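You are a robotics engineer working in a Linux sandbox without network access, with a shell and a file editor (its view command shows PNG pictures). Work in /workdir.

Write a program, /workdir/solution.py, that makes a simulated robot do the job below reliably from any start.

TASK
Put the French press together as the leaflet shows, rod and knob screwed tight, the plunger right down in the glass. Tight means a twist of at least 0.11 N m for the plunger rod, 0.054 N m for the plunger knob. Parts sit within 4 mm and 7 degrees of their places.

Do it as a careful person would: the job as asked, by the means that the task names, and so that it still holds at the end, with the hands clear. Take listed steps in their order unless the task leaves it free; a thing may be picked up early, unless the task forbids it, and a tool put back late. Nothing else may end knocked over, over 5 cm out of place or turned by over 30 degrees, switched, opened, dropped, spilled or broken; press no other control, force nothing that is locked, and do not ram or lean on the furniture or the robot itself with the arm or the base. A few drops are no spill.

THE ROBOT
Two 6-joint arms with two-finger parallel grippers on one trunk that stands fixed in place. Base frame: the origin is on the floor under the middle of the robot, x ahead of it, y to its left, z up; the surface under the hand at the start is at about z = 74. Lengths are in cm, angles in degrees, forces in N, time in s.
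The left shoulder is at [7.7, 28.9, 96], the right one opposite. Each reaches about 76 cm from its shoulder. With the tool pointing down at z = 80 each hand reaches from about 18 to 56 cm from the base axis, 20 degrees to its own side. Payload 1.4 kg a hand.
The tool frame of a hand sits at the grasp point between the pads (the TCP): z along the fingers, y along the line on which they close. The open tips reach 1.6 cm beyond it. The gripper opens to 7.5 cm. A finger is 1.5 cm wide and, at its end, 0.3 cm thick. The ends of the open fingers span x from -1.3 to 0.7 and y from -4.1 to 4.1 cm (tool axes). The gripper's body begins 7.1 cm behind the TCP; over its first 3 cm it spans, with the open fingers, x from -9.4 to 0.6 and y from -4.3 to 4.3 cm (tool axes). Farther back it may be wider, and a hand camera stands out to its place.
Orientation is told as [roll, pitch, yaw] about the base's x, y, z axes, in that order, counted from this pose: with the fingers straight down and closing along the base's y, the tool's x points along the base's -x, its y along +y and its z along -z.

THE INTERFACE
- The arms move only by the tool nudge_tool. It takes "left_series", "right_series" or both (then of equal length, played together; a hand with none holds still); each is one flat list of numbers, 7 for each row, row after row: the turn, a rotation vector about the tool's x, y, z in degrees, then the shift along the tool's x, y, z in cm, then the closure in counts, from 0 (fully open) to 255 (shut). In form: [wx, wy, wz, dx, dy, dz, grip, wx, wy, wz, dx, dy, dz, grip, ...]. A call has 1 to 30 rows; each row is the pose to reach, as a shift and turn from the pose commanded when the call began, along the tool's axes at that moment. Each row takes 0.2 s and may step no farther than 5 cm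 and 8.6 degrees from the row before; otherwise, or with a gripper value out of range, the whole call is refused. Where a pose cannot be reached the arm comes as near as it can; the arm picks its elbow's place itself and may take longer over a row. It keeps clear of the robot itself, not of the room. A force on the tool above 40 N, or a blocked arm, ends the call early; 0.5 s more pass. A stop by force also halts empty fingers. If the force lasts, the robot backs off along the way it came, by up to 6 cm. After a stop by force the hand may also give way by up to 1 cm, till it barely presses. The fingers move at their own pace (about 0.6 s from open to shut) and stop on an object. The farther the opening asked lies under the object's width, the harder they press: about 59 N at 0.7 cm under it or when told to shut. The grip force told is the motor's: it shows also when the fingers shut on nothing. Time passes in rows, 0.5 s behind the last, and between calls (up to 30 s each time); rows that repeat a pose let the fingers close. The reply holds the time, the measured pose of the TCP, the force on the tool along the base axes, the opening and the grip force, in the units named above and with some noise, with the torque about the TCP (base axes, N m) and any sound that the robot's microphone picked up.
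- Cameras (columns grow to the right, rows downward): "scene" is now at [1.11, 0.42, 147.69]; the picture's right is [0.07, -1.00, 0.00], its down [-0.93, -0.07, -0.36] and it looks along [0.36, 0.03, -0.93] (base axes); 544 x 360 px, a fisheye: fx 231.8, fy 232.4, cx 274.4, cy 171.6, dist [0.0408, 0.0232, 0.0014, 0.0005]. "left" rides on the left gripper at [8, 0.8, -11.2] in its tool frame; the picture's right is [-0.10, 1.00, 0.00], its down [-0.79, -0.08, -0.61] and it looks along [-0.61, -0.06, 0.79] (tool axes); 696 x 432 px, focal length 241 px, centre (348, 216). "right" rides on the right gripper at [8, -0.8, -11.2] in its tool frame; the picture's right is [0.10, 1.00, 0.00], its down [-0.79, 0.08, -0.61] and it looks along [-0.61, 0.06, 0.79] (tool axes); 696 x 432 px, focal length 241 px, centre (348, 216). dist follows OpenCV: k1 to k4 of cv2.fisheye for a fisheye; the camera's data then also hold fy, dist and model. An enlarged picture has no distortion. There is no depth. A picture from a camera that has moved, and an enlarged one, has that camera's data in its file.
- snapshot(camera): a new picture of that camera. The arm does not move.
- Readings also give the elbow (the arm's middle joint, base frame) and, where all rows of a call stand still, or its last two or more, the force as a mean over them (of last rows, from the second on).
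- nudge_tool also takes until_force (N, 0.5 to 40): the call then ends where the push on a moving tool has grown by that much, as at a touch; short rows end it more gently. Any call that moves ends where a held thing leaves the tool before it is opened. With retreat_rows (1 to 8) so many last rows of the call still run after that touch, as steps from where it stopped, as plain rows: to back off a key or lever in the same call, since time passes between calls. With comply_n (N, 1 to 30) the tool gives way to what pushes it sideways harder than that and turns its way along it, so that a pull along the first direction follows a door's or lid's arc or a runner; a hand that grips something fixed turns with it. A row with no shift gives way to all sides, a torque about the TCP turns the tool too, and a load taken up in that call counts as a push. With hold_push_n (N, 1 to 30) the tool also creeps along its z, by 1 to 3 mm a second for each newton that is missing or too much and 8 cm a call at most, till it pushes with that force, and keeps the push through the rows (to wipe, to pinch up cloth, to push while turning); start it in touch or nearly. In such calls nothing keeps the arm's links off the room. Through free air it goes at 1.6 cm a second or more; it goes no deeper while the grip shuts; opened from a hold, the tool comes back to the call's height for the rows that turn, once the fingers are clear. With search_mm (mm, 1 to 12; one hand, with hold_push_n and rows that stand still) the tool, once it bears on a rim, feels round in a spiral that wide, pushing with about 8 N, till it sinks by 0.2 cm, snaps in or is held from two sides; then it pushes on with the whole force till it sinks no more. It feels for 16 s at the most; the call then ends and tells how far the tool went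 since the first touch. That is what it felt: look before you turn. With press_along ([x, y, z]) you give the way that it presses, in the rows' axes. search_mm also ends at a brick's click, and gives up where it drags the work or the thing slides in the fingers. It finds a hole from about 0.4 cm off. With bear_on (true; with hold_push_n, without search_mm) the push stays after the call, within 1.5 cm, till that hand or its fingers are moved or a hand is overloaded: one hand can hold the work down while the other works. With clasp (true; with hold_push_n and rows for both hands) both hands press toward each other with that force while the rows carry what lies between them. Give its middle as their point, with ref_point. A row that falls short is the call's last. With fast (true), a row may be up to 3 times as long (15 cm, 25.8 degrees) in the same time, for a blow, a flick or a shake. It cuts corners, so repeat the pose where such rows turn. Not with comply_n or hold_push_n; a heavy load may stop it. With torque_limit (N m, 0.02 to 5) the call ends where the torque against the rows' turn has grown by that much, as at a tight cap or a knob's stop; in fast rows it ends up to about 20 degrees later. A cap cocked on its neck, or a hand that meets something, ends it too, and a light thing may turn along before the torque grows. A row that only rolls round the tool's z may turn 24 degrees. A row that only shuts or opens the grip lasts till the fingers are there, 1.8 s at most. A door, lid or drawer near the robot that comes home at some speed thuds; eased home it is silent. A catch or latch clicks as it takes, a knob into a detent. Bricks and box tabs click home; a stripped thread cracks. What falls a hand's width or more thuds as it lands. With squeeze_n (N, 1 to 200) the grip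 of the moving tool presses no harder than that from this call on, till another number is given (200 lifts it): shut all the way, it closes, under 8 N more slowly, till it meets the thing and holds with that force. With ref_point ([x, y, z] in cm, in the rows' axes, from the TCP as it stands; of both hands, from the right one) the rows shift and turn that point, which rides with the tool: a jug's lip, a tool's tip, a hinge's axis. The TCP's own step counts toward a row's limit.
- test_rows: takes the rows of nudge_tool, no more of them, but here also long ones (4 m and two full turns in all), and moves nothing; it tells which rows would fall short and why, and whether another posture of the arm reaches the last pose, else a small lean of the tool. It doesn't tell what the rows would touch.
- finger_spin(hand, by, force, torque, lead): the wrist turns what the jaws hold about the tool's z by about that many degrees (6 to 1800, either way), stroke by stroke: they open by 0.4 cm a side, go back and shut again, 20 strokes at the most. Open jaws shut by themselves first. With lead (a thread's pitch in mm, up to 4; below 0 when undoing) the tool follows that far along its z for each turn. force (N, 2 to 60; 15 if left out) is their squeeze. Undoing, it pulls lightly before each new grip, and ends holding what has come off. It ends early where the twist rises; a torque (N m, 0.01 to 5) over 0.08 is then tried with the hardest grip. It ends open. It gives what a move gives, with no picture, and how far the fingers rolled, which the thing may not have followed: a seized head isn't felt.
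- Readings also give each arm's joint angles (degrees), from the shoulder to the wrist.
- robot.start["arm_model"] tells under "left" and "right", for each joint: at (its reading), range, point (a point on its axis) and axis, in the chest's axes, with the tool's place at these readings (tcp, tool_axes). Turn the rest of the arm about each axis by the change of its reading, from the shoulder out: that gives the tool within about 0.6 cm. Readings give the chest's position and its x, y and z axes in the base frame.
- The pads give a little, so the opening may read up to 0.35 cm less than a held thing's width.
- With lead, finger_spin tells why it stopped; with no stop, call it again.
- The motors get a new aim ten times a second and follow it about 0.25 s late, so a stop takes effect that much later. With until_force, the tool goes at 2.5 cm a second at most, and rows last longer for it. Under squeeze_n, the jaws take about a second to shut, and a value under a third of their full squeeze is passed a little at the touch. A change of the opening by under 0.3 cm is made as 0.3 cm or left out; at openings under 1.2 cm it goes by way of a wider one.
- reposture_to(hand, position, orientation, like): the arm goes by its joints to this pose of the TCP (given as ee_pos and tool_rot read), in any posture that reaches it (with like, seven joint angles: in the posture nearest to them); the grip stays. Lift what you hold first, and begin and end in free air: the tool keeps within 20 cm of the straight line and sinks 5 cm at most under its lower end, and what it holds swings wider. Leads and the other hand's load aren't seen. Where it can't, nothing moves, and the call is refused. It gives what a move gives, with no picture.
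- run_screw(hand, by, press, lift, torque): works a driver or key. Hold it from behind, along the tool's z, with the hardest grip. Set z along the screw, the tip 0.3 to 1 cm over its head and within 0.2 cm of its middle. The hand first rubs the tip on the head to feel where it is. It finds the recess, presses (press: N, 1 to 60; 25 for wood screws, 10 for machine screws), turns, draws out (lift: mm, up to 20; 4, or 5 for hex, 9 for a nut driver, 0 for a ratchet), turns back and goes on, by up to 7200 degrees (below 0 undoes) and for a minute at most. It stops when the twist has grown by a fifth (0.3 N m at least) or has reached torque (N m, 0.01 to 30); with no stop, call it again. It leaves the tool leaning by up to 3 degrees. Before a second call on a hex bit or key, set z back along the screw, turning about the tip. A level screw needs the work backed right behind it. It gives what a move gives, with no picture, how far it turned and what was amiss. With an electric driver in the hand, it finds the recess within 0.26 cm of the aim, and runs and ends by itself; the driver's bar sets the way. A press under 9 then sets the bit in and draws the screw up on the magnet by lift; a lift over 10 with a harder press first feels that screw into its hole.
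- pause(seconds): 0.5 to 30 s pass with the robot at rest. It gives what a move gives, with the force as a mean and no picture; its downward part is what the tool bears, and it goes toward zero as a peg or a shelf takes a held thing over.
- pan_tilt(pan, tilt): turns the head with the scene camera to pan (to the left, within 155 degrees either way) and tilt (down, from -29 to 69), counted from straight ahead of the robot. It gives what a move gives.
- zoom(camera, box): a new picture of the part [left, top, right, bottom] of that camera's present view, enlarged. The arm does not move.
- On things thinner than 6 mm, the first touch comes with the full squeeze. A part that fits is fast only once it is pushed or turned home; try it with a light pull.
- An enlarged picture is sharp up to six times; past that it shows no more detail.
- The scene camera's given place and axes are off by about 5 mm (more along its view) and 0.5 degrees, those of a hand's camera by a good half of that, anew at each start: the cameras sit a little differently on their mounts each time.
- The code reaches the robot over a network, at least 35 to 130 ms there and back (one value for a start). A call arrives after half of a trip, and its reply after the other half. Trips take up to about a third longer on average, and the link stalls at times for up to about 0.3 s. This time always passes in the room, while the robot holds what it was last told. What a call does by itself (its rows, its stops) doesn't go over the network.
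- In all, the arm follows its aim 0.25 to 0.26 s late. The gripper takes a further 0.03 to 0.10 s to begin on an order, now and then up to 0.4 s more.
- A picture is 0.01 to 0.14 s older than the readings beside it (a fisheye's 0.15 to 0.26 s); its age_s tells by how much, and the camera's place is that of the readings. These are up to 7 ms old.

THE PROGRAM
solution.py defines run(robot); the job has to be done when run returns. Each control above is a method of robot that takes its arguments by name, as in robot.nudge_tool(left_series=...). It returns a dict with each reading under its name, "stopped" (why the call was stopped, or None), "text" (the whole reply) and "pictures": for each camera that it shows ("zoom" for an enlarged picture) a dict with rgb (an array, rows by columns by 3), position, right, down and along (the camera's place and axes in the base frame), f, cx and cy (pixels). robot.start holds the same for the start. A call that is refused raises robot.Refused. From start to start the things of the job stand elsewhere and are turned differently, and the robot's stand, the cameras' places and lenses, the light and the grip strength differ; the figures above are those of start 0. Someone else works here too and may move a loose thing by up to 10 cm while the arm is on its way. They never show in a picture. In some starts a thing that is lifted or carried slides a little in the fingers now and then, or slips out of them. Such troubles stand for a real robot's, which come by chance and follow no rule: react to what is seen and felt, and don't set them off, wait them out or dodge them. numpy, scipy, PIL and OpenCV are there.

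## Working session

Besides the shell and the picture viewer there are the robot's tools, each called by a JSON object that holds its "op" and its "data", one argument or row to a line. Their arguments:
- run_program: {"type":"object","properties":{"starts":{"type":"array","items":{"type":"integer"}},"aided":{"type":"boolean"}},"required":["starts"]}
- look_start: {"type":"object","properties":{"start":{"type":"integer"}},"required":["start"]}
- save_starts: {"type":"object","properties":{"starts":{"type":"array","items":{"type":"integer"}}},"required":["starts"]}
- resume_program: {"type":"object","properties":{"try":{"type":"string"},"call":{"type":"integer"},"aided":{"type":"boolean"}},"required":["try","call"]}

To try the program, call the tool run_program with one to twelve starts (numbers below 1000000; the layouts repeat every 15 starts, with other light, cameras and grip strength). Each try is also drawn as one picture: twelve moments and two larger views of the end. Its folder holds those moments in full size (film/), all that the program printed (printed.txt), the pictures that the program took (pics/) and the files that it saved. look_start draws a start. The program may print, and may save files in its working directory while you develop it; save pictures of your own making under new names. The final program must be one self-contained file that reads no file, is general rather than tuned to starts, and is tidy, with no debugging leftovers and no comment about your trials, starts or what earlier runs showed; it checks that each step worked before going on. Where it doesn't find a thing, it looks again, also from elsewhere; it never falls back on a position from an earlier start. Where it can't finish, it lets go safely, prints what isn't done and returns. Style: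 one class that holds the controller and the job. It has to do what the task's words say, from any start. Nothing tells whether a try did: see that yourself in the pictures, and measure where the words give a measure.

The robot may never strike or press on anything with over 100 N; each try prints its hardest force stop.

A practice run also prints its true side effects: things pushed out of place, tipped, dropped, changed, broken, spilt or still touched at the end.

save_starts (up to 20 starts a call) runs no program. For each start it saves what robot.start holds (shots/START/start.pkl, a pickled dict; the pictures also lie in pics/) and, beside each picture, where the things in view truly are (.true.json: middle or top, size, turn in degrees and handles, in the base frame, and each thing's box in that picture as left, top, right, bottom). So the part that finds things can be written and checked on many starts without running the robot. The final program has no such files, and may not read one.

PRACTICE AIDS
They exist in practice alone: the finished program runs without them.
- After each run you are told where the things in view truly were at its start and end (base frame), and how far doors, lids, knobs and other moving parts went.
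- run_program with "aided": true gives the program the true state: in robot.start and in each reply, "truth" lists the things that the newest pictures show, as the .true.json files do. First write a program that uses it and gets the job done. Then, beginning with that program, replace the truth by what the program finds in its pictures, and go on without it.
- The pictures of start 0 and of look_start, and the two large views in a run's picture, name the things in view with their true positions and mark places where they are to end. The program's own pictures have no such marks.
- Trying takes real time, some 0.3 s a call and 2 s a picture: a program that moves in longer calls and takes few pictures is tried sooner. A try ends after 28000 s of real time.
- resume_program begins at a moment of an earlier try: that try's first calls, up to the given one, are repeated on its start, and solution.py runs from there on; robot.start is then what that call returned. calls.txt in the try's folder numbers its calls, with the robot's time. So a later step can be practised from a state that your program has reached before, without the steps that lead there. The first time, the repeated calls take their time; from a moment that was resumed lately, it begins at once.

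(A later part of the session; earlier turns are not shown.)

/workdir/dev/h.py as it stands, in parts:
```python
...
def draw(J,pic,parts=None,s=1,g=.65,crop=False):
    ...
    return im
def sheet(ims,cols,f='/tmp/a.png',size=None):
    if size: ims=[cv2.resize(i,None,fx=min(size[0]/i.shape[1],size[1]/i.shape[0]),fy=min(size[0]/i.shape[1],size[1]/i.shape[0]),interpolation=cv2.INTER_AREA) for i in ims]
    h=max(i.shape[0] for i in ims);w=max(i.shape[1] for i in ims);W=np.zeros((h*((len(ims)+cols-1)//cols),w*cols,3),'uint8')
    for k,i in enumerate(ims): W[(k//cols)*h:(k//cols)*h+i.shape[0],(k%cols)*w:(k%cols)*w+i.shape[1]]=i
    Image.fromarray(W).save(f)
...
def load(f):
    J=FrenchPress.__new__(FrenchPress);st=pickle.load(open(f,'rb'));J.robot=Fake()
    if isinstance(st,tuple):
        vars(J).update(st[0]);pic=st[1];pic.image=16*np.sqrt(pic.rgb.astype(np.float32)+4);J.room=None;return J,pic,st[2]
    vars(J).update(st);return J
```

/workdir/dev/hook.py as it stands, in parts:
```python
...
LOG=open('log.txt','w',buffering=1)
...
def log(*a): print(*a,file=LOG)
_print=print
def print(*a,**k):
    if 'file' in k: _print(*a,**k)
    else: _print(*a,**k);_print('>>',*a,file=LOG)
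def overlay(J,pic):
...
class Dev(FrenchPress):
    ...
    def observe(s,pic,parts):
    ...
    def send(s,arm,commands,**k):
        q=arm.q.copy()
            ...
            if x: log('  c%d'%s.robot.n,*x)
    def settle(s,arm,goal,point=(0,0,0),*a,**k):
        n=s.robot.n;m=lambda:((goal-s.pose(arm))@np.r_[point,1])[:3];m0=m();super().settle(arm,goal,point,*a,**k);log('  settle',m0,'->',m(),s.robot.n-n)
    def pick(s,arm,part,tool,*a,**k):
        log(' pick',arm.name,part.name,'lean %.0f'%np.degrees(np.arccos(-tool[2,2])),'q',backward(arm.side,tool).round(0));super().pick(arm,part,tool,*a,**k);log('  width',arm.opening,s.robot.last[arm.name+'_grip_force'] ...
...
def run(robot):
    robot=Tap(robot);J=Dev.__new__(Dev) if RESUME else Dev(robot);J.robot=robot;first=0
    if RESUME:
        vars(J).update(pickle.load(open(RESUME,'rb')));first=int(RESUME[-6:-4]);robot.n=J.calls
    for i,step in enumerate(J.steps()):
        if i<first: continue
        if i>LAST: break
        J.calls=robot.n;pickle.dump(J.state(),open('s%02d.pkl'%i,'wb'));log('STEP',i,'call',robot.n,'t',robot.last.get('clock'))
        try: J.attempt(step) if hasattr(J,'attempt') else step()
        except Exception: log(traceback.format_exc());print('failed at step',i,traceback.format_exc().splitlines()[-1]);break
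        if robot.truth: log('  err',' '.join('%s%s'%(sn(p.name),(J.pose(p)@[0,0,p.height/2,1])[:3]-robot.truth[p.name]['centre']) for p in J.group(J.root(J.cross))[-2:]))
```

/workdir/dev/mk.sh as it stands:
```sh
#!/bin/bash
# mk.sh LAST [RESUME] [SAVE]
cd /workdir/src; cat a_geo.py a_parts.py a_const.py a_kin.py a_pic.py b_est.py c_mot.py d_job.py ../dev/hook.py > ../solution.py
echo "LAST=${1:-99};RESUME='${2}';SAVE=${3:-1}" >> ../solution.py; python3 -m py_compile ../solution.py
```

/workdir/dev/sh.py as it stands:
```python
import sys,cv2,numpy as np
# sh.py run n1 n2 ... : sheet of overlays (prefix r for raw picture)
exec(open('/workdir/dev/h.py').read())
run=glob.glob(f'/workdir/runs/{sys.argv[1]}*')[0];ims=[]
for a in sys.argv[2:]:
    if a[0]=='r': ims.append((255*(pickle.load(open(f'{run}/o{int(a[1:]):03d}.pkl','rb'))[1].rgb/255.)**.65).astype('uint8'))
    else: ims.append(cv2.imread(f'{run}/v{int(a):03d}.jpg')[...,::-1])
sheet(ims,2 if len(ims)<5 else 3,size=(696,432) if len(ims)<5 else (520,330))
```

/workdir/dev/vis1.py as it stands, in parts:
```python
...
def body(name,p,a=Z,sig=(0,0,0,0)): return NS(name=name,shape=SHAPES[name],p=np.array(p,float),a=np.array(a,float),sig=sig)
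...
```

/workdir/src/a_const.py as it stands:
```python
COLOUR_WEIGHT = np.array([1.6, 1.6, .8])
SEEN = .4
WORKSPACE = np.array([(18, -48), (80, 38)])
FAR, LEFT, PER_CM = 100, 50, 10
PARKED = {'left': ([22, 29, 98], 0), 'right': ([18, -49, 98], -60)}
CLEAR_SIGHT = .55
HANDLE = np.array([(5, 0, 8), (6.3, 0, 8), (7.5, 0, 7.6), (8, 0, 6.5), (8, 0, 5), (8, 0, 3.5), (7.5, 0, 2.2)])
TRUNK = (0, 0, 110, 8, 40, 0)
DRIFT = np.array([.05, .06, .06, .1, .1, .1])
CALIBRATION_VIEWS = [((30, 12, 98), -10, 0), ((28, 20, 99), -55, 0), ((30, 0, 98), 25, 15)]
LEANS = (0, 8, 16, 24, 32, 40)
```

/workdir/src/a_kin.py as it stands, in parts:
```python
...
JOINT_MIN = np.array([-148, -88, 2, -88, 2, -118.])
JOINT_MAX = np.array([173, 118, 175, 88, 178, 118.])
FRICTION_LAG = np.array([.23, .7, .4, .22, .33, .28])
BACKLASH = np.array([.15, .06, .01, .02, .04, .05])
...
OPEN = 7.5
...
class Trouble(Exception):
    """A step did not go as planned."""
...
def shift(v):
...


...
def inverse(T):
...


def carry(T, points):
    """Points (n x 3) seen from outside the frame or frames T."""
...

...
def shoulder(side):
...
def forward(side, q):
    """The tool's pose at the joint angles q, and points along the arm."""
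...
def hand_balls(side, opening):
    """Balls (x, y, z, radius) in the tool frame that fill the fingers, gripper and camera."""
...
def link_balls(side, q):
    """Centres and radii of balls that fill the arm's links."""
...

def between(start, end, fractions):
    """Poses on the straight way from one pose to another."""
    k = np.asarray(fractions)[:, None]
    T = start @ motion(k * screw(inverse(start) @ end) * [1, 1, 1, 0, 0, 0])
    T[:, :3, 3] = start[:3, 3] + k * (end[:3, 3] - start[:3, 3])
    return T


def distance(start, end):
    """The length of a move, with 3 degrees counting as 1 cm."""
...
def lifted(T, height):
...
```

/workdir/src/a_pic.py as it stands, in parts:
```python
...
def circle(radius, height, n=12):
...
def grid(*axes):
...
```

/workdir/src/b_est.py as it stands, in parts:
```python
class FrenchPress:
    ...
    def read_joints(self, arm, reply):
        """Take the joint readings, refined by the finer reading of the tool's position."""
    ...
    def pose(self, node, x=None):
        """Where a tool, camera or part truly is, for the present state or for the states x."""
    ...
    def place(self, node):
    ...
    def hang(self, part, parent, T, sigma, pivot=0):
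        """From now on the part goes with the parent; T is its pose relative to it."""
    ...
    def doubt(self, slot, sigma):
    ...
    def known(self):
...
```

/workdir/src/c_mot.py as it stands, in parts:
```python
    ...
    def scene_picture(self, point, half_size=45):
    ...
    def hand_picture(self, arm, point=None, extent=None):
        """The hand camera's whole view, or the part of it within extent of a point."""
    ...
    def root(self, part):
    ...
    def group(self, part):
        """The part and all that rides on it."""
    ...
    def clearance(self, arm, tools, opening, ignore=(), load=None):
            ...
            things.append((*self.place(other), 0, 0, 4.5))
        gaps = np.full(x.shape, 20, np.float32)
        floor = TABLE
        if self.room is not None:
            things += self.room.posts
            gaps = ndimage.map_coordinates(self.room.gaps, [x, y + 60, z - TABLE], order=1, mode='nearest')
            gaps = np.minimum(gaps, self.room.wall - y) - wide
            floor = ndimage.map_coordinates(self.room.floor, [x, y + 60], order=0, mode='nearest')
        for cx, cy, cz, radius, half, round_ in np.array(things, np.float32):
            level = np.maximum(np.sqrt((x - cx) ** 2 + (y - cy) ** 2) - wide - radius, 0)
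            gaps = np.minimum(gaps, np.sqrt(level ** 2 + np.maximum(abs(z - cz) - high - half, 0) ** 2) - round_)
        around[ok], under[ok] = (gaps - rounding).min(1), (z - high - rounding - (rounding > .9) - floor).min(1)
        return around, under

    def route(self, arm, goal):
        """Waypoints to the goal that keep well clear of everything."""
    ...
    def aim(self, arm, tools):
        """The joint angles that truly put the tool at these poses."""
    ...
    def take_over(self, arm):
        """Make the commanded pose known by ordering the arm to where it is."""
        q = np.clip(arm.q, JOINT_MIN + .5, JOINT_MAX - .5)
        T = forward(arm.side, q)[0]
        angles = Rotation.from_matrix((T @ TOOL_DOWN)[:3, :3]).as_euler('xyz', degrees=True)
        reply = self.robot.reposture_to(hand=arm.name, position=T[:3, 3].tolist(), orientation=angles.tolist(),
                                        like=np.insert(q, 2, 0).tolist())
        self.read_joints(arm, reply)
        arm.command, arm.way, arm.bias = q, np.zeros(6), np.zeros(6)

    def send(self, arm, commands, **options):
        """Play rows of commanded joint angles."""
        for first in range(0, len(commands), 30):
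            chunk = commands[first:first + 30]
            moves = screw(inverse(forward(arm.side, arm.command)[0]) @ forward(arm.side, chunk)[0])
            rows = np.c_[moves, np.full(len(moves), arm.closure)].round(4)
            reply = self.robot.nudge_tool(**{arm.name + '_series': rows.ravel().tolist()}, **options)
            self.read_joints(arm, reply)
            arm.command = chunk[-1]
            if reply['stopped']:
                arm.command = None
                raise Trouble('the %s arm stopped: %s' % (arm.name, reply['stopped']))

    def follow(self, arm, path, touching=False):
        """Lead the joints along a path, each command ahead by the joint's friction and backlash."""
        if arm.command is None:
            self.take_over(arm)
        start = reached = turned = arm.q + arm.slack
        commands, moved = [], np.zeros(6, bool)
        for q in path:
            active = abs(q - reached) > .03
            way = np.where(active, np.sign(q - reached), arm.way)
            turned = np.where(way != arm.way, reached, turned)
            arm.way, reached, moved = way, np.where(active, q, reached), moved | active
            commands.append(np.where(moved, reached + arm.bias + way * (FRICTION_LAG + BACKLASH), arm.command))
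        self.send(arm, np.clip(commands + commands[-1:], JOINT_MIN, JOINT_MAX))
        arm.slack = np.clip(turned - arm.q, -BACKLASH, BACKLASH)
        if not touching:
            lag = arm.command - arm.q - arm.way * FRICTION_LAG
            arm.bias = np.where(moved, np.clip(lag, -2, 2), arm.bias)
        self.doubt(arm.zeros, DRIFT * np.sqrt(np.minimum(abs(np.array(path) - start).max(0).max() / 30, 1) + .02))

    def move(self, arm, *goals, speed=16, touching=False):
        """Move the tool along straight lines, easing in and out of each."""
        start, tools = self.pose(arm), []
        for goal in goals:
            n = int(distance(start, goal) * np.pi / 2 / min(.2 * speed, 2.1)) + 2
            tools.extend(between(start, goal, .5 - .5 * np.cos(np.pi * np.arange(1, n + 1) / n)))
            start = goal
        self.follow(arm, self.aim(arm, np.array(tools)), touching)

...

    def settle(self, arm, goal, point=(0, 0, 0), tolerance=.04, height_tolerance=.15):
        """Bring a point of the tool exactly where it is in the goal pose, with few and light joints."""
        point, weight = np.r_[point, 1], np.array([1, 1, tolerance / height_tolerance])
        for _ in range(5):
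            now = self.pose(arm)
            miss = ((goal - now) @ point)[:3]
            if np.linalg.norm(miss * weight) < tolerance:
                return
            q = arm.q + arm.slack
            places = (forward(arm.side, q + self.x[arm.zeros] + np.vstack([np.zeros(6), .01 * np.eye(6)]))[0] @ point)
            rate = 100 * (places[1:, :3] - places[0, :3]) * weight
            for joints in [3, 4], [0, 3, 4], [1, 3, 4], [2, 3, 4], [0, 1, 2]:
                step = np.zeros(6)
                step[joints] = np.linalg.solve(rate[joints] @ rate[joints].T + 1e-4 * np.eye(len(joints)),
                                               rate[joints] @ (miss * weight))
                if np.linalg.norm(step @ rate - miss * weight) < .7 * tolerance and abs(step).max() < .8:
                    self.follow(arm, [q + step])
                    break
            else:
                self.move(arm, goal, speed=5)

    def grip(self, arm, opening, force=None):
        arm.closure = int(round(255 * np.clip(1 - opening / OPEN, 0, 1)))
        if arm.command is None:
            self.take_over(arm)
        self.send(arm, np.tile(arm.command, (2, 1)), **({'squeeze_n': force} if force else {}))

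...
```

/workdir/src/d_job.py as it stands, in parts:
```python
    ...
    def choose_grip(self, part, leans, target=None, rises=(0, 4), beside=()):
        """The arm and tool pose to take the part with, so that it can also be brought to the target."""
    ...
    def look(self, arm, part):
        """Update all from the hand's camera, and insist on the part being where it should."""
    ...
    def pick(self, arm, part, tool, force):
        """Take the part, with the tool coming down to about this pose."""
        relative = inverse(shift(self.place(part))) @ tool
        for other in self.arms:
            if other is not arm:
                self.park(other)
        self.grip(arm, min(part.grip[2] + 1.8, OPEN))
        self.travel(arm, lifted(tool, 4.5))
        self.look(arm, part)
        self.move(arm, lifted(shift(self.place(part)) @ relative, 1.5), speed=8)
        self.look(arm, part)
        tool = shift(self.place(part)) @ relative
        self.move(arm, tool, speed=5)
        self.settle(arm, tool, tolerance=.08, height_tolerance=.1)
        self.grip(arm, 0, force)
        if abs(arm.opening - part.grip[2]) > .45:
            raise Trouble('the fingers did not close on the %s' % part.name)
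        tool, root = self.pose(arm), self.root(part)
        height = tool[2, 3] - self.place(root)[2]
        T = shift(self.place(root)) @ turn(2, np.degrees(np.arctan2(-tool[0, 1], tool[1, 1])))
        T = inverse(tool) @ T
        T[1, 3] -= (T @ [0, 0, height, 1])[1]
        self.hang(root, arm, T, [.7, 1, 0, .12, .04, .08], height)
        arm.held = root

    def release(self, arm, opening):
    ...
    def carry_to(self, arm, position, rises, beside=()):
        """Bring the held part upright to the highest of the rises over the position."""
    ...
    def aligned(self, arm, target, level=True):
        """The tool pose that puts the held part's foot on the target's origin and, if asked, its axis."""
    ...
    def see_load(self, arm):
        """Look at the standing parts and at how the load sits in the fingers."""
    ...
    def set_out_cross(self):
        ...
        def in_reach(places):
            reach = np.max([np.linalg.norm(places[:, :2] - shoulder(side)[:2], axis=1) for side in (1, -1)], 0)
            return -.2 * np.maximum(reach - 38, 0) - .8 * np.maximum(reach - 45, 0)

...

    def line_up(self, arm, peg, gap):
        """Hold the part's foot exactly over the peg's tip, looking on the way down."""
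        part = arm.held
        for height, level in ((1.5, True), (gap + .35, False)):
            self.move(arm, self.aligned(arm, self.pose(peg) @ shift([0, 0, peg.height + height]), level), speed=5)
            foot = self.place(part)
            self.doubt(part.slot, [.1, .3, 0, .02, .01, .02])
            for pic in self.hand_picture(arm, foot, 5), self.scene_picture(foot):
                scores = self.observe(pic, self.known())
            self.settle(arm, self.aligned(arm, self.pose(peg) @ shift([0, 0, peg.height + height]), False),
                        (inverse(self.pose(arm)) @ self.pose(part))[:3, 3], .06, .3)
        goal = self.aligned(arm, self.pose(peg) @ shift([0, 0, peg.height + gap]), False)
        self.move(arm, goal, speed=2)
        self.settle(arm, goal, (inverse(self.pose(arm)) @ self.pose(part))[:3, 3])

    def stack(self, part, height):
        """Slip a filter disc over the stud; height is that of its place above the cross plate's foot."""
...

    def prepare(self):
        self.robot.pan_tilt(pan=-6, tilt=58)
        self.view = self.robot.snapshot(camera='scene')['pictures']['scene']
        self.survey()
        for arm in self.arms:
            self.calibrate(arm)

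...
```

```bash
cd /workdir && cat > dev/v2.py <<'E'
exec(open('/workdir/dev/h.py').read())
import re,collections
from scipy.optimize import minimize
D=pickle.load(open(glob.glob('runs/020*/body.pkl')[0],'rb'))
D=[d for d in D if 'other arm' not in d[2]]
T=np.array([d[0] for d in D]);q=np.array([d[1] for d in D]);bad=np.array(['body' in d[2] for d in D])
hb=hand_balls(1,7.5);c,r=link_balls(1,q);C=np.concatenate([carry(T,hb[:,:3]),c[:,5:]],1);R=np.r_[hb[:,3],r[5:]]
def gap(p):
    g=np.linalg.norm(np.maximum(np.stack([C[...,0]-p[0],C[...,2]-p[1],abs(C[...,1])-p[2]],-1),0),axis=-1)+np.minimum(np.maximum(C[...,0]-p[0],C[...,2]-p[1]),0)-R
    return g.min(1)
best=min((((gap(p)<0)!=bad).sum(),tuple(p)) for p in grid(np.arange(16,28,1.),np.arange(78,100,2.),[35,45,60]))
print(best,bad.sum());g=gap(best[1])
im=np.full((800,1400,3),255,'uint8')
for k in np.nonzero(~bad)[0]:
    for b,rr in zip(C[k],R):
        if b[0]<30:
            cv2.circle(im,(int(b[0]*20),int((112-b[2])*20)),int(rr*20),(0,160,0),-1)
            if b[2]-rr<83: cv2.circle(im,(int(700+b[0]*10),int((48-b[1])*10)),int(rr*10),(0,160,0),-1)
            if b[2]>90: cv2.circle(im,(int(1050+b[0]*10),int((48-b[1])*10)),int(rr*10),(0,160,0),-1)
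for x in range(0,35,5): cv2.line(im,(x*20,0),(x*20,800),(0,0,0));cv2.line(im,(700+x*10,0),(700+x*10,800),(0,0,0));cv2.line(im,(1050+x*10,0),(1050+x*10,800),(0,0,0))
for z in range(75,112,5): cv2.line(im,(0,(112-z)*20),(700,(112-z)*20),(0,0,0));cv2.putText(im,str(z),(0,(112-z)*20),0,.5,(255,0,0))
for y in range(-30,45,10): cv2.line(im,(700,(48-y)*10),(1400,(48-y)*10),(0,0,0));cv2.putText(im,str(y),(700,(48-y)*10),0,.5,(255,0,0))
Image.fromarray(im).save('/tmp/a.png')
for k in np.nonzero(bad&(g>0))[0]: print(T[k,:3,3].round(0),q[k].round(0),g[k].round(1),re.search(r'short by (\S+)',D[k][2])[1])
print(np.sort(g[~bad])[:20])
E
python3 dev/v2.py
```

```text
(np.int64(16), (np.float64(16.0), np.float64(86.0), np.float64(45.0))) 227
[19. 14. 99.] [ 72. -64. 150.  36. 118.  17.] 9.4 2.9
[20. 17. 79.] [ 44.  -4. 156.  13.  98.  27.] 0.3 0.8
[22. -4. 84.] [ 62.  12. 135.  -5.  78. -14.] 0.1 0.8
[15. 25. 94.] [ 32. -41. 138.  78.  77. -66.] 6.9 1.5
[20. 29. 81.] [ 11.  -8. 155.  31.  89. -23.] 0.0 0.7
[14. 43. 97.] [-68. -56. 142.  58.  79. -15.] 9.2 11.3
[13. 30. 90.] [-49. -34. 151.  73.  80.  43.] 1.9 6.8
[ 13.  18. 102.] [ 68. -76. 141.  57.  98.   5.] 12.7 5.9
[21. 35. 83.] [-18. -27. 160.  29.  88.  -7.] 2.1 9.5
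[14. 41. 95.] [-12. -40. 143.  78. 109. -88.] 7.2 3.7
[ 21.  34. 103.] [-31. -81. 145.  49.  72.  -7.] 11.5 6.2
[19. 25. 82.] [ 13.  -3. 149.  37.  88.  23.] 1.4 0.6
[-3.26 -0.77 -0.14 -0.03  0.16  0.17  0.22  0.25  0.3   0.54  0.55  0.55  0.61  0.62  0.72  0.73  0.73  0.82  0.83  0.9 ]
```

View /tmp/a.png

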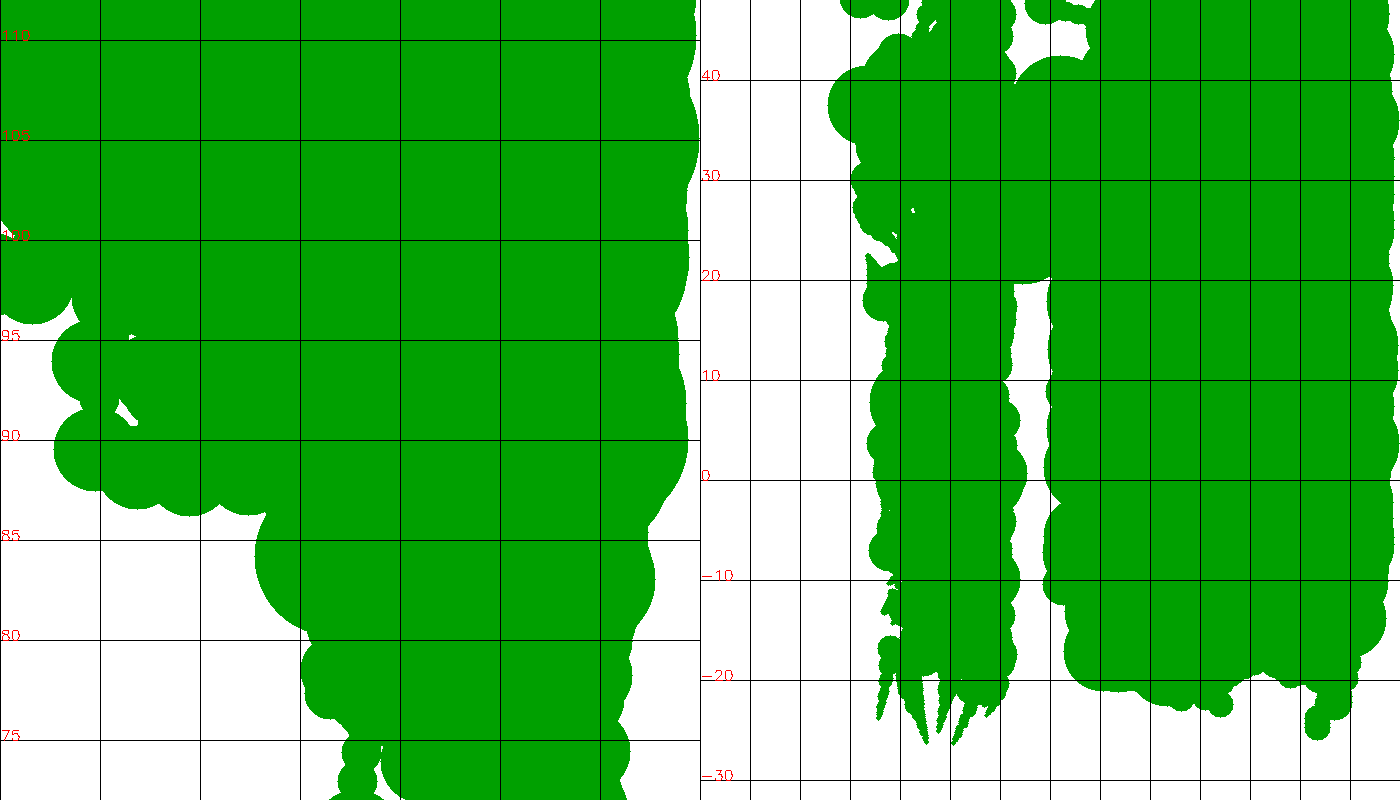

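```bash
cd /workdir && cat >> dev/v2.py <<'E'
g=gap([16.3,86.3,45]);nh=len(hb)
Ch=C[:,:nh];Rh=R[:nh]
def col(p):
    return (np.linalg.norm(np.stack([np.maximum(np.hypot(Ch[...,0]-6,Ch[...,1]-30)-p[0],0),np.maximum(Ch[...,2]-p[1],0)],-1),axis=-1)-Rh).min(1)
up=(np.linalg.norm(Ch[:,:,None]-c[:,None,:4],axis=-1)-Rh[:,None]).min((1,2))
for k in np.argsort(col([0,100]))[:45]:
    if g[k]>0: print(int(bad[k]),'%.1f %.1f %.1f'%(col([0,100])[k],up[k],g[k]),end=' | ')
E
python3 dev/v2.py | tail -1
```

```text
1 -0.8 3.6 12.4 | 1 -0.0 5.9 11.2 | 1 1.3 6.5 1.6 | 1 1.6 4.9 8.9 | 1 2.2 10.6 1.7 | 1 3.9 7.7 6.9 | 1 4.1 7.4 6.6 | 1 4.4 9.6 9.1 | 0 4.7 8.2 16.1 | 0 5.4 5.3 1.9 | 0 5.4 8.4 8.5 | 1 5.5 9.4 1.1 | 0 6.2 8.1 4.8 | 
```

```bash
cd /workdir && python3 - <<'E'
p='src/c_mot.py';s=open(p).read()
a=s.index("            self.read_joints(arm, reply)\n            arm.command = chunk[-1]");b=s.index("    def move(self")
s=s[:a]+'''            self.read_joints(arm, reply)
            arm.command = chunk[-1]
            if reply['stopped'] or 'out of reach' in reply['text']:
                arm.command = arm.q if 'now the measured one' in reply['text'] else None
                arm.way = arm.slack = np.zeros(6)
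                raise Trouble('the %s arm was stopped (%s)' % (arm.name, reply['stopped'] or 'out of reach'))

    def follow(self, arm, path, touching=False, **options):
        """Lead the joints along a path, each command ahead by the joint's friction and backlash."""
        if arm.command is None:
            self.take_over(arm)
        start = reached = turned = arm.q + arm.slack
        commands, moved = [], np.zeros(6, bool)
        for q in path:
            active = abs(q - reached) > .03
            way = np.where(active, np.sign(q - reached), arm.way)
            turned = np.where(way != arm.way, reached, turned)
            arm.way, reached, moved = way, np.where(active, q, reached), moved | active
            commands.append(np.where(moved, reached + arm.bias + way * (FRICTION_LAG + BACKLASH), arm.command))
        self.doubt(arm.zeros, DRIFT * np.sqrt(np.minimum(abs(np.array(path) - start).max() / 30, 1) + .02))
        self.send(arm, np.clip(commands + commands[-1:], JOINT_MIN, JOINT_MAX), **options)
        arm.slack = np.clip(turned - arm.q, -BACKLASH, BACKLASH)
        if not touching:
            self.learn_sag(arm, .2)

    def learn_sag(self, arm, share):
        """Take a share of the joints' unexpected lag into the commands; all of it if it is large."""
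        lag = arm.command - arm.q - arm.way * FRICTION_LAG - arm.bias
        arm.bias = np.clip(arm.bias + lag - (1 - share) * np.clip(lag, -FRICTION_LAG, FRICTION_LAG), -4, 4)

    def jiggle(self, arm, tools):
        """Pass these poses with a slight shake that fades at the last, which undoes the joints' friction."""
        if arm.command is None:
            self.take_over(arm)
        strength = np.r_[np.full(len(tools) - 1, 1.2), np.linspace(1.6, .4, 8), 0]
        path = self.aim(arm, tools)[np.minimum(np.arange(len(strength)), len(tools) - 1)]
        shake = np.outer(strength * (-1) ** np.arange(len(strength)), FRICTION_LAG * [1, 1, -1, 1, 1, 1])
        arm.way = arm.slack = np.zeros(6)
        self.doubt(arm.zeros, .2 * DRIFT + .3 * BACKLASH)
        self.send(arm, np.clip(path + arm.bias + shake, JOINT_MIN, JOINT_MAX))

'''+s[b:]
a=s.index("    def settle(self");b=s.index("    def grip(self")
s=s[:a]+'''    def settle(self, arm, goal, tolerance=.1):
        """Bring the tool exactly to a pose in free air."""
        if distance(self.pose(arm), goal) > 1.2:
            self.move(arm, goal, speed=6)
        for _ in range(3):
            self.jiggle(arm, between(self.pose(arm), goal, [.5, 1]))
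            self.learn_sag(arm, .6)
            if np.linalg.norm((self.place(arm) - goal[:3, 3]) * [1, 1, .6]) < tolerance:
                break

'''+s[b:]
s=s.replace("""        for cx, cy, cz, radius, half, round_ in np.array(things, np.float32):
            level = np.maximum(np.sqrt((x - cx) ** 2 + (y - cy) ** 2) - wide - radius, 0)
            gaps = np.minimum(gaps, np.sqrt(level ** 2 + np.maximum(abs(z - cz) - high - half, 0) ** 2) - round_)
        around[ok], under[ok] = (gaps - rounding).min(1), (z - high - rounding - (rounding > .9) - floor).min(1)
""","""        for cx, cy, cz, radius, half, round_ in np.array(things, np.float32):
            level = np.maximum(np.sqrt((x - cx) ** 2 + (y - cy) ** 2) - wide - radius, 0)
            gaps = np.minimum(gaps, np.sqrt(level ** 2 + np.maximum(abs(z - cz) - high - half, 0) ** 2) - round_)
        gaps = np.minimum(gaps, np.hypot(np.maximum(x - wide - DECK[0], 0), np.maximum(z - high - DECK[1], 0)) + 1)
        around[ok] = np.minimum((gaps - rounding).min(1), body_gap(arm.side, q[ok], opening))
        under[ok] = (z - high - rounding - (rounding > .9) - floor).min(1)
""")
open(p,'w').write(s)
p='src/a_kin.py';s=open(p).read()
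s=s.replace('''def between(start''','''def body_gap(side, q, opening):
    """How far the hand is, by its joint readings, from where the robot bars it: deck and shoulder."""
    balls = hand_balls(side, opening)
    x, y, z = carry(forward(side, q)[0], balls[:, :3]).transpose(2, 0, 1)
    deck = np.hypot(np.maximum(x - DECK[0], 0), np.maximum(z - DECK[1], 0))
    column = np.hypot(np.maximum(np.hypot(x - 6, y - 30 * side) - 5.5, 0), np.maximum(z - 100, 0))
    return (np.minimum(deck, column) - balls[:, 3]).min(1)


def between(start''')
open(p,'w').write(s)
p='src/a_const.py';s=open(p).read()
s=s.replace("TRUNK =","DECK = (16.3, 86.3)\nTRUNK =")
open(p,'w').write(s)

p='src/d_job.py';s=open(p).read()
s=s.replace("""        self.move(arm, tool, speed=5)
        self.settle(arm, tool, tolerance=.08, height_tolerance=.1)
""","""        self.settle(arm, tool)
""")
s=s.replace("return -.2 * np.maximum(reach - 38, 0) - .8 * np.maximum(reach - 45, 0)","return -.2 * np.maximum(reach - 40, 0) - .8 * np.maximum(reach - 46, 0) - .5 * np.maximum(29 - places[:, 0], 0)")
a=s.index("    def line_up(self");b=s.index("    def prepare(self")
s=s[:a]+'''    def over(self, arm, base, height, level=True):
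        return self.aligned(arm, self.pose(base) @ shift([0, 0, height]), level)

    def offset(self, part, base):
        return (inverse(self.pose(base)) @ self.pose(part))[:3, 3]

    def line_up(self, arm, base, entry):
        """Hold the load just over the base, whose tip or rim is at the height entry."""
        for gap in 1.5, .6, .6, .6:
            self.settle(arm, self.over(arm, base, entry + gap))
            self.doubt(arm.held.slot, [.1, .3, 0, .02, .01, .02])
            foot = self.place(arm.held)
            for pic in self.hand_picture(arm, foot, 5), self.scene_picture(foot):
                self.observe(pic, self.known())
            if gap < 1 and np.linalg.norm(self.offset(arm.held, base)[:2]) < .2:
                return

    def feel_down(self, arm, base, height, width):
        """Lower the load to a height over the base's foot, then circle there as wide as given."""
        start, goal = self.pose(arm), self.over(arm, base, height, False)
        above = lifted(goal, start[2, 3] - goal[2, 3])
        k = np.linspace(0, 1, 19 if width else 1)
        circles = np.c_[np.cos(6 * np.pi * k), np.sin(6 * np.pi * k), 0 * k] * width * np.sin(np.pi * k)[:, None]
        self.jiggle(arm, np.vstack([above[None], between(above, goal, np.linspace(0, 1, 9)), shift(circles) @ goal]))

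    def enter(self, arm, base, entry):
        """Get the load started on the base's peg or in its mouth."""
        for width in 0, .15, .25, .35, .45:
            self.line_up(arm, base, entry)
            self.feel_down(arm, base, entry - .8, width)
            print('enter', width, self.offset(arm.held, base) - [0, 0, entry], arm.force)
            if self.offset(arm.held, base)[2] < entry - .4:
                return
            self.move(arm, lifted(self.pose(arm), 1.5), speed=4)
            self.doubt(self.root(base).slot, [0, 0, 0, .2, .2, 0])
            self.see_load(arm)
        raise Trouble('the %s does not go onto the %s' % (arm.held.name, base.name))

    def stack(self, part, height):
        """Slip a filter disc over the stud; height is that of its place above the cross plate's foot."""
        seat = self.place(self.cross) + [0, 0, height]
        rises = (0, self.cross.height - height + 3.5)
        arm, tool = self.choose_grip(part, LEANS, seat, rises, self.group(self.cross))
        self.pick(arm, part, tool, 30)
        self.move(arm, lifted(self.pose(arm), 3), speed=6)
        self.carry_to(arm, seat, rises, self.group(self.cross))
        self.see_load(arm)
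        self.enter(arm, self.cross, self.cross.height)
        self.feel_down(arm, self.cross, height + .45, 0)
        print('down', self.offset(part, self.cross) - [0, 0, height], arm.force)
        self.release(arm, OPEN)
        self.hang(part, self.cross, shift([0, 0, height]), [.3, .3, 0, .04, .04, .03])
        self.doubt(self.cross.slot, [0, 0, 0, .1, .1, 0])
        self.move(arm, lifted(self.pose(arm), 6), speed=10)
        self.look(arm, part)

'''+s[b:]
open(p,'w').write(s)
p='dev/hook.py';s=open(p).read()
a=s.index("    def settle(s,");b=s.index("    def pick(s")
s=s[:a]+"""    def settle(s,arm,goal,*a,**k):
        n=s.robot.n;super().settle(arm,goal,*a,**k);log('  settle',(goal-s.pose(arm))[:3,3],s.robot.n-n)
"""+s[b:]
s=s.replace("else: _print(*a,**k);_print('>>',*a,file=LOG)","else: _print('>>',*a,file=LOG)")
s=s.replace("print('failed at step',i,traceback.format_exc().splitlines()[-1])","_print('failed at step',i,traceback.format_exc().splitlines()[-1])")
open(p,'w').write(s)
E
cat > dev/lg.sh <<'E'
#!/bin/bash
# lg.sh run from-step
sed -n "/STEP ${2:-0} /,\$p" /workdir/runs/$1*/log.txt | grep -v '^    ' | sed 's/  */ /g; s/\[ /[/g; s/\([ \[-]\)0\./\1./g' | cut -c1-${3:-150}
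E
chmod +x dev/lg.sh; dev/mk.sh
```

```text
(no output)
```

{"op": "run_program", "data": {
  "starts": [0],
  "aided": true
}}

```text
start 0: the program ran to its end; ended at 358 s after 177 calls; force stops 0; side effects: fp fine is still touched; picture: runs/021_start0/film.png
truly, at the start (base frame, cm): press frame middle [45.4, -16.9, 78.4], turned -138.0 degrees; glass beaker middle [62.4, -31.6, 80.1], turned 131.0 degrees; cross plate middle [56.6, -0.8, 75.8], turned 88.0 degrees; silver mesh middle [49.7, 19.9, 76.2], turned -79.0 degrees; red spacer middle [51.4, 11.0, 76.2], turned -79.0 degrees; gold mesh middle [40.9, 18.1, 76.2], turned -79.0 degrees; spiral plate middle [42.6, 9.3, 76.3], turned -79.0 degrees; splash guard middle [27.0, 4.1, 75.2], turned 120.0 degrees; copper lid middle [25.8, -19.7, 75.3], turned -129.0 degrees; guide bush middle [54.9, -9.7, 74.4], turned -10.0 degrees; plunger rod middle [57.0, 16.7, 83.1], turned -169.0 degrees; plunger knob middle [33.6, -7.2, 75.5], turned 25.0 degrees; drying board middle [48.6, 15.1, 75.3], turned -79.0 degrees; press leaflet middle [73.5, 6.4, 87.3], turned -87.0 degrees
truly, at the end (base frame, cm): press frame middle [45.4, -16.9, 78.4], turned -138.0 degrees; glass beaker middle [62.4, -31.6, 80.1], turned 131.0 degrees; cross plate middle [35.5, -0.3, 75.8], turned 111.0 degrees; silver mesh middle [35.5, -0.3, 75.0], turned 115.0 degrees; red spacer middle [35.6, -0.3, 75.4], turned -95.0 degrees; gold mesh middle [35.7, -0.7, 79.1], turned -138.0 degrees; spiral plate middle [42.6, 9.3, 76.3], turned -79.0 degrees; splash guard middle [27.0, 4.1, 75.2], turned 120.0 degrees; copper lid middle [25.8, -19.7, 75.3], turned -129.0 degrees; guide bush middle [54.9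, -9.7, 74.4], turned -10.0 degrees; plunger knob middle [33.6, -7.2, 75.5], turned 25.0 degrees; drying board middle [48.6, 15.1, 75.3], turned -79.0 degrees; price sign middle [28.0, -57.0, 77.0], turned -86.0 degrees; slate middle [44.0, -56.0, 74.7], turned -90.0 degrees; press leaflet middle [73.5, 6.4, 87.3], turned -87.0 degrees
failed at step 4 <run_path>.Trouble: the gold mesh does not go onto the cross plate
```

```bash
cd /workdir && dev/lg.sh 021 1 | grep -v ' o[0-9]'
```

```text
STEP 1 call 28 t 62.9
 pick right cross plate lean 24 q [31. 73. 37. 47. 97. 15.]
 route r 4 [56. -1. 82.] .1s
 settle [.01 .08 .02] 3
 width .48 25.1
 route r 2 [35. -. 80.] .1s
 err cro[-.33 .19 -. ]
STEP 2 call 46 t 103.7
 pick left silver mesh lean 0 q [7. 49. 82. 48. 90. 90.]
 route r 3 [18. -49. 98.] .1s
 route l 2 [49. 20. 82.] .1s
 settle [.03 -. .11] 3
 width 5.57 26.0
 route l 4 [35. . 82.] .1s
 settle [-.03 .05 -.07] 4
 settle [.01 -.02 -.03] 1
>> enter 0 [-.01 -.05 -.89] [.4 -.4 -.5]
>> down [.08 -.07 .66] [1. -1.6 2.5]
 err cro[-.41 .08 -.01] sil[-.3 .11 -.01]
STEP 3 call 75 t 171.6
 pick left red spacer lean 0 q [26. 72. 38. 70. 90. -41.]
 route l 2 [51. 11. 82.] .1s
 settle [.14 .04 .21] 4
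 width 5.57 27.0
 route l 2 [35. -. 82.] .1s
 settle [-.04 -.04 .08] 4
 settle [-.25 .2 -.08] 3
 settle [-.06 .07 .06] 1
>> enter 0 [-.09 -.03 -.93] [-1.2 1.1 -.4]
>> down [.05 .02 .45] [-.6 1.3 -1. ]
 err sil[-.27 .02 .01] red[-.33 .06 -.01]
STEP 4 call 107 t 231.4
 pick left gold mesh lean 0 q [20. 43. 95. 42. 90. -10.]
 route l 2 [41. 18. 82.] .1s
 settle [-.01 .09 .07] 2
 width 5.61 28.2
 route l 2 [35. -. 82.] .1s
 settle [-.03 .05 -.15] 4
 settle [-.02 .04 -.05] 1
>> enter 0 [.12 -.15 -.02] [.3 -.4 2.6]
 settle [.1 .02 . ] 1
 settle [. -.03 .13] 1
>> enter .15 [.15 -.19 .01] [-1.4 .8 2.3]
 settle [.08 .05 .01] 1
 settle [-.06 .01 . ] 3
>> enter .25 [.2 -.15 -.05] [.4 -.6 3.3]
 settle [.07 . .11] 3
 settle [.02 -.08 -.03] 2
>> enter .35 [.27 -.37 -.07] [-.5 -.6 2.2]
 settle [.03 .02 .11] 2
 settle [.06 .04 -.12] 2
>> enter .45 [.2 -.15 -.26] [-.2 1. 1.6]
Traceback (most recent call last):
 File "solution.py", line 1256, in run
 File "solution.py", line 1192, in <lambda>
 File "solution.py", line 1174, in stack
 File "solution.py", line 1163, in enter
<run_path>.Trouble: the gold mesh does not go onto the cross plate
```

```bash
cd /workdir && dev/lg.sh 021 4 | head -32; grep -A14 '^c11[89]' runs/021*/send.txt | sed 's/  */ /g' | head -16
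```

```text
STEP 4 call 107 t 231.4
 pick left gold mesh lean 0 q [20. 43. 95. 42. 90. -10.]
 route l 2 [41. 18. 82.] .1s
 o32 c110 l f240 cro66 sil56 red80 gol72 spi80 gua73 lid84 kno65 | .1 .05
 o33 c112 l f240 cro66 sil70 red80 gol74 spi76 gua76 kno68 | .1 .03
 settle [-.01 .09 .07] 2
 width 5.61 28.2
 route l 2 [35. -. 82.] .1s
 o34 c118 l f240 cro67 sil79 red78 spi72 gua70 bus79 | .2 .05 held [. -. . -. -.]
 o35 c118 l f240 gol74 | .0 .00 held [-.3 -. -.02 -.01 -.03]
 settle [-.03 .05 -.15] 4
 o36 c124 l f641 cro78 red63 gol81 gua71 kno62 | .2 .08 held [.03 -.03 -.02 .01 .06]
 o37 c124 s f1342 cro45 sil62 red80 gol84 gua66 kno66 fra81 | .0 .03 held [-.02 -.2 .01 . -.02]
 settle [-.02 .04 -.05] 1
 o38 c127 l f637 cro77 red61 gol79 gua69 kno67 | .0 .04 held [-.02 .06 -.01 . .02]
 o39 c127 s f1340 cro50 sil59 red75 gol84 gua72 kno62 fra74 | .0 .00 held [-.02 -.11 .01 . -.01]
>> enter 0 [.12 -.15 -.02] [.3 -.4 2.6]
 o40 c130 l f240 cro69 red73 spi67 gua68 bus76 kno63 | .2 .05 held [. .01 -. -. . ]
 o41 c130 l f240 gol74 | .0 .00 held [-.14 .08 . -.01 -.01]
 settle [.1 .02 . ] 1
 o42 c133 l f641 cro80 red66 gol80 gua70 kno68 | .0 .03 held [.02 .37 -.01 . .02]
 o43 c133 s f1340 cro42 sil64 red78 gol85 gua70 kno66 fra82 | .0 .00 held [. -.02 . . -. ]
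 settle [. -.03 .13] 1
 o44 c136 l f637 cro76 red65 gol81 gua76 kno69 | .1 .05 held [.01 .1 -.01 . .01]
 o45 c136 s f1340 cro47 sil63 red72 gol85 gua71 kno63 fra80 | .0 .00 held [-.01 -.04 .01 . -.01]
>> enter .15 [.15 -.19 .01] [-1.4 .8 2.3]
 o46 c140 l f240 cro64 red76 spi72 gua69 bus78 kno72 | .1 .05 held [. .01 -. -. . ]
 o47 c140 l f240 gol75 | .0 .00 held [-.03 .1 .01 -. -.01]
 settle [.08 .05 .01] 1
 o48 c143 l f637 cro78 red68 gol81 gua66 kno66 | .1 .05 held [-.02 .38 -.01 . .01]
 o49 c143 s f1340 cro44 sil67 red77 gol85 gua71 kno64 fra81 | .0 .01 held [-. -.07 .01 . -.01]
 settle [-.06 .01 . ] 3
c119 l n5 dq [ 0.21 1.92 0.94 -3.07 0.4 0.2 ] lag [ 0.18 0.3 0.82 -0.6 0.58 0.37] F [0.2 0.2 0.1] z 80.35
c120 l n10 dq [-0.19 -0.21 0.78 -0.61 0.2 -0.2 ] lag [-0.01 -0.28 -0.21 0. 0.03 0.26] F [-0.1 0.4 -0.6] z 80.15
c121 l n10 dq [-0.13 -0.29 -0.41 0.28 -0.29 0.1 ] lag [ 0.15 -0.01 0.02 -0.16 0.25 0.32] F [0.6 0. 0.3] z 80.50
c122 l n10 dq [ 0.17 0.12 -0.04 0.04 0.21 0.5 ] lag [ 0.08 0.02 0.13 -0.25 0.14 -0.08] F [-0.8 1. -0.2] z 80.44
c125 l n10 dq [ 0.21 1.27 0.37 -1.41 0.2 0.5 ] lag [ 0.04 0. 0.12 -0.16 0.03 -0.31] F [-0.8 1.1 -0.5] z 79.40
c128 l n19 dq [ 0.01 0.43 0.8 -1.72 0.09 -0. ] lag [ 0.04 0.85 0.5 -0.94 -0.01 -0.2 ] F [ 0.3 -0.4 2.6] z 78.72
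c129 l n5 dq [ 0.05 -1.39 -1.08 2.41 0.02 -0.2 ] lag [-0.01 -0.82 -0.3 0.17 -0.03 0. ] F [-0.6 -1. -1.4] z 80.18
c131 l n10 dq [-0.09 0.05 -0.22 0.91 -0.2 -0.2 ] lag [-0.07 -0.1 0.19 -0.35 0.1 -0.06] F [-1.5 0.6 -0.7] z 80.25
c134 l n10 dq [-0.17 0.59 1.48 -2.51 -0.21 -0.4 ] lag [-0.02 -0.12 -0.09 0.03 0.11 0.15] F [ 0.1 -0.2 -0.1] z 79.19
c138 l n37 dq [ 0.18 0.34 0.42 -1.5 0.2 0.1 ] lag [-0.09 0.94 0.19 -0.53 -0.11 0.06] F [-1.4 0.8 2.3] z 78.74
c139 l n5 dq [-0.16 -1.54 -1.2 2.72 -0.01 -0.09] lag [ 0.07 -0.76 -0.27 -0.01 -0.09 0.16] F [-0.3 0.2 -0.6] z 80.36
c141 l n10 dq [ 0.07 0.03 0.3 0.28 -0.29 -0.2 ] lag [-0.11 -0.05 -0.05 -0.04 0.14 0.13] F [ 0.9 -0.2 0.6] z 80.23
c144 l n10 dq [-0.11 0.48 0.8 -1.69 -0.19 -0. ] lag [-0.06 0.08 0.18 -0.36 0.18 0.01] F [-0.5 -0.1 0.1] z 79.51
c145 l n10 dq [-0.11 -0.08 0.59 -0.63 0.1 -0.2 ] lag [ 0.06 0.24 -0.28 0.07 0.12 0.16] F [-0.5 0.9 -0.1] z 79.33
c146 l n10 dq [ 0.11 0.29 -0.49 0.31 0.1 0.2 ] lag [ 0.02 0.08 -0.02 -0. 0. 0.02] F [ 0.4 -1.1 0. ] z 79.33
```

```bash
cd /workdir && python3 dev/sh.py 021 r38 38 r39 39
```

```text
(no output)
```

View /tmp/a.png

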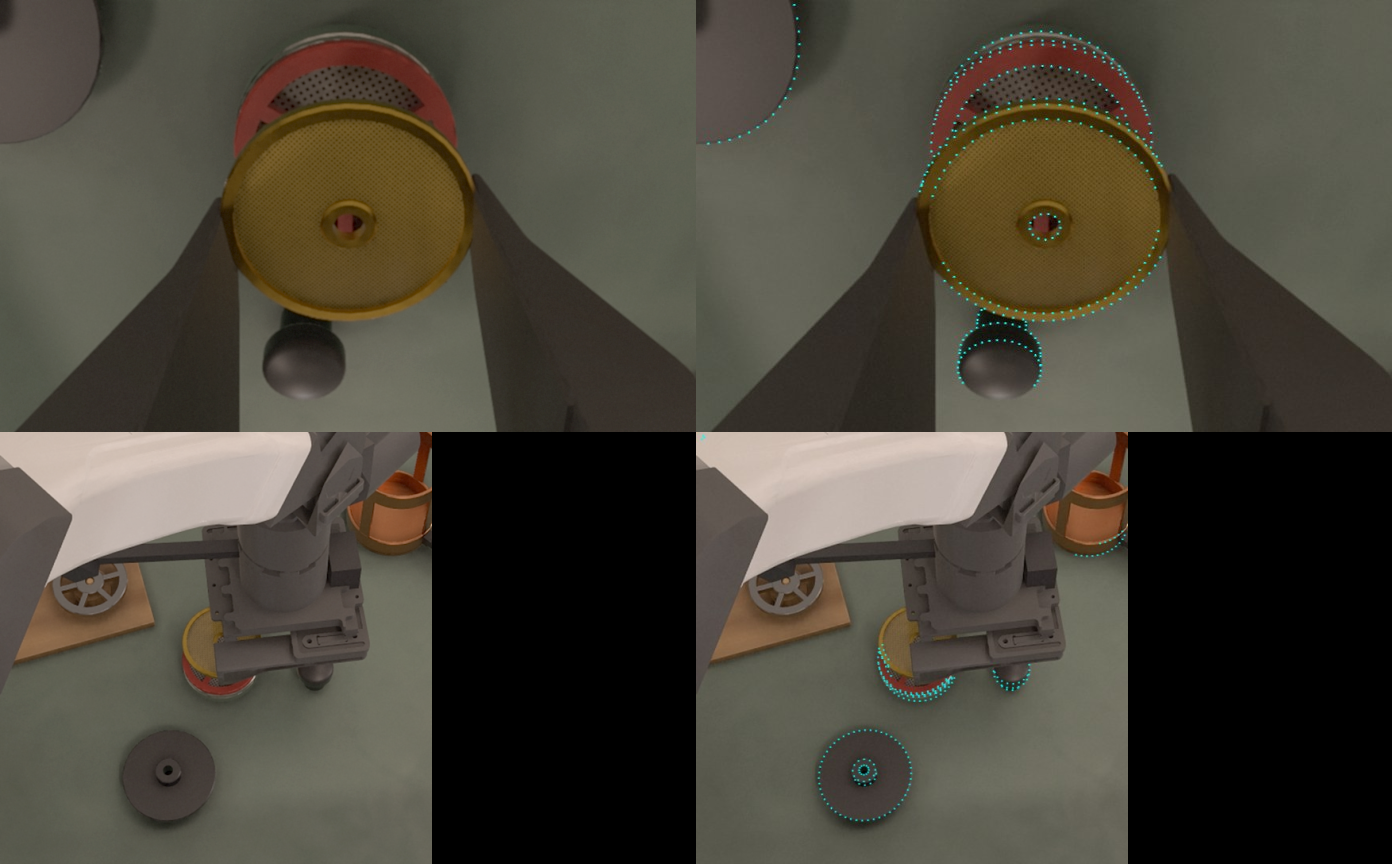

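```bash
cd /workdir && cat > dev/v3.py <<'E'
exec(open('/workdir/dev/h.py').read())
run=glob.glob(f'/workdir/runs/{sys.argv[1]}*')[0];ims=[]
for a in sys.argv[2:]:
    k,*box=map(int,a.split(','))
    J,pic,parts=load(f'{run}/o{k:03d}.pkl');J.observe(pic,parts);s=max(1,round(690/(box[2]-box[0])))
    im=draw(J,pic,s=s);raw=cv2.resize((255*(pic.rgb/255.)**.65).astype('uint8'),None,fx=s,fy=s,interpolation=cv2.INTER_CUBIC)
    c=np.s_[box[1]*s:box[3]*s,box[0]*s:box[2]*s];ims+=[raw[c],im[c]]
sheet(ims,2)
E
python3 dev/v3.py 021 38,220,20,480,150 32,290,0,410,100
```

```text
(no output)
```

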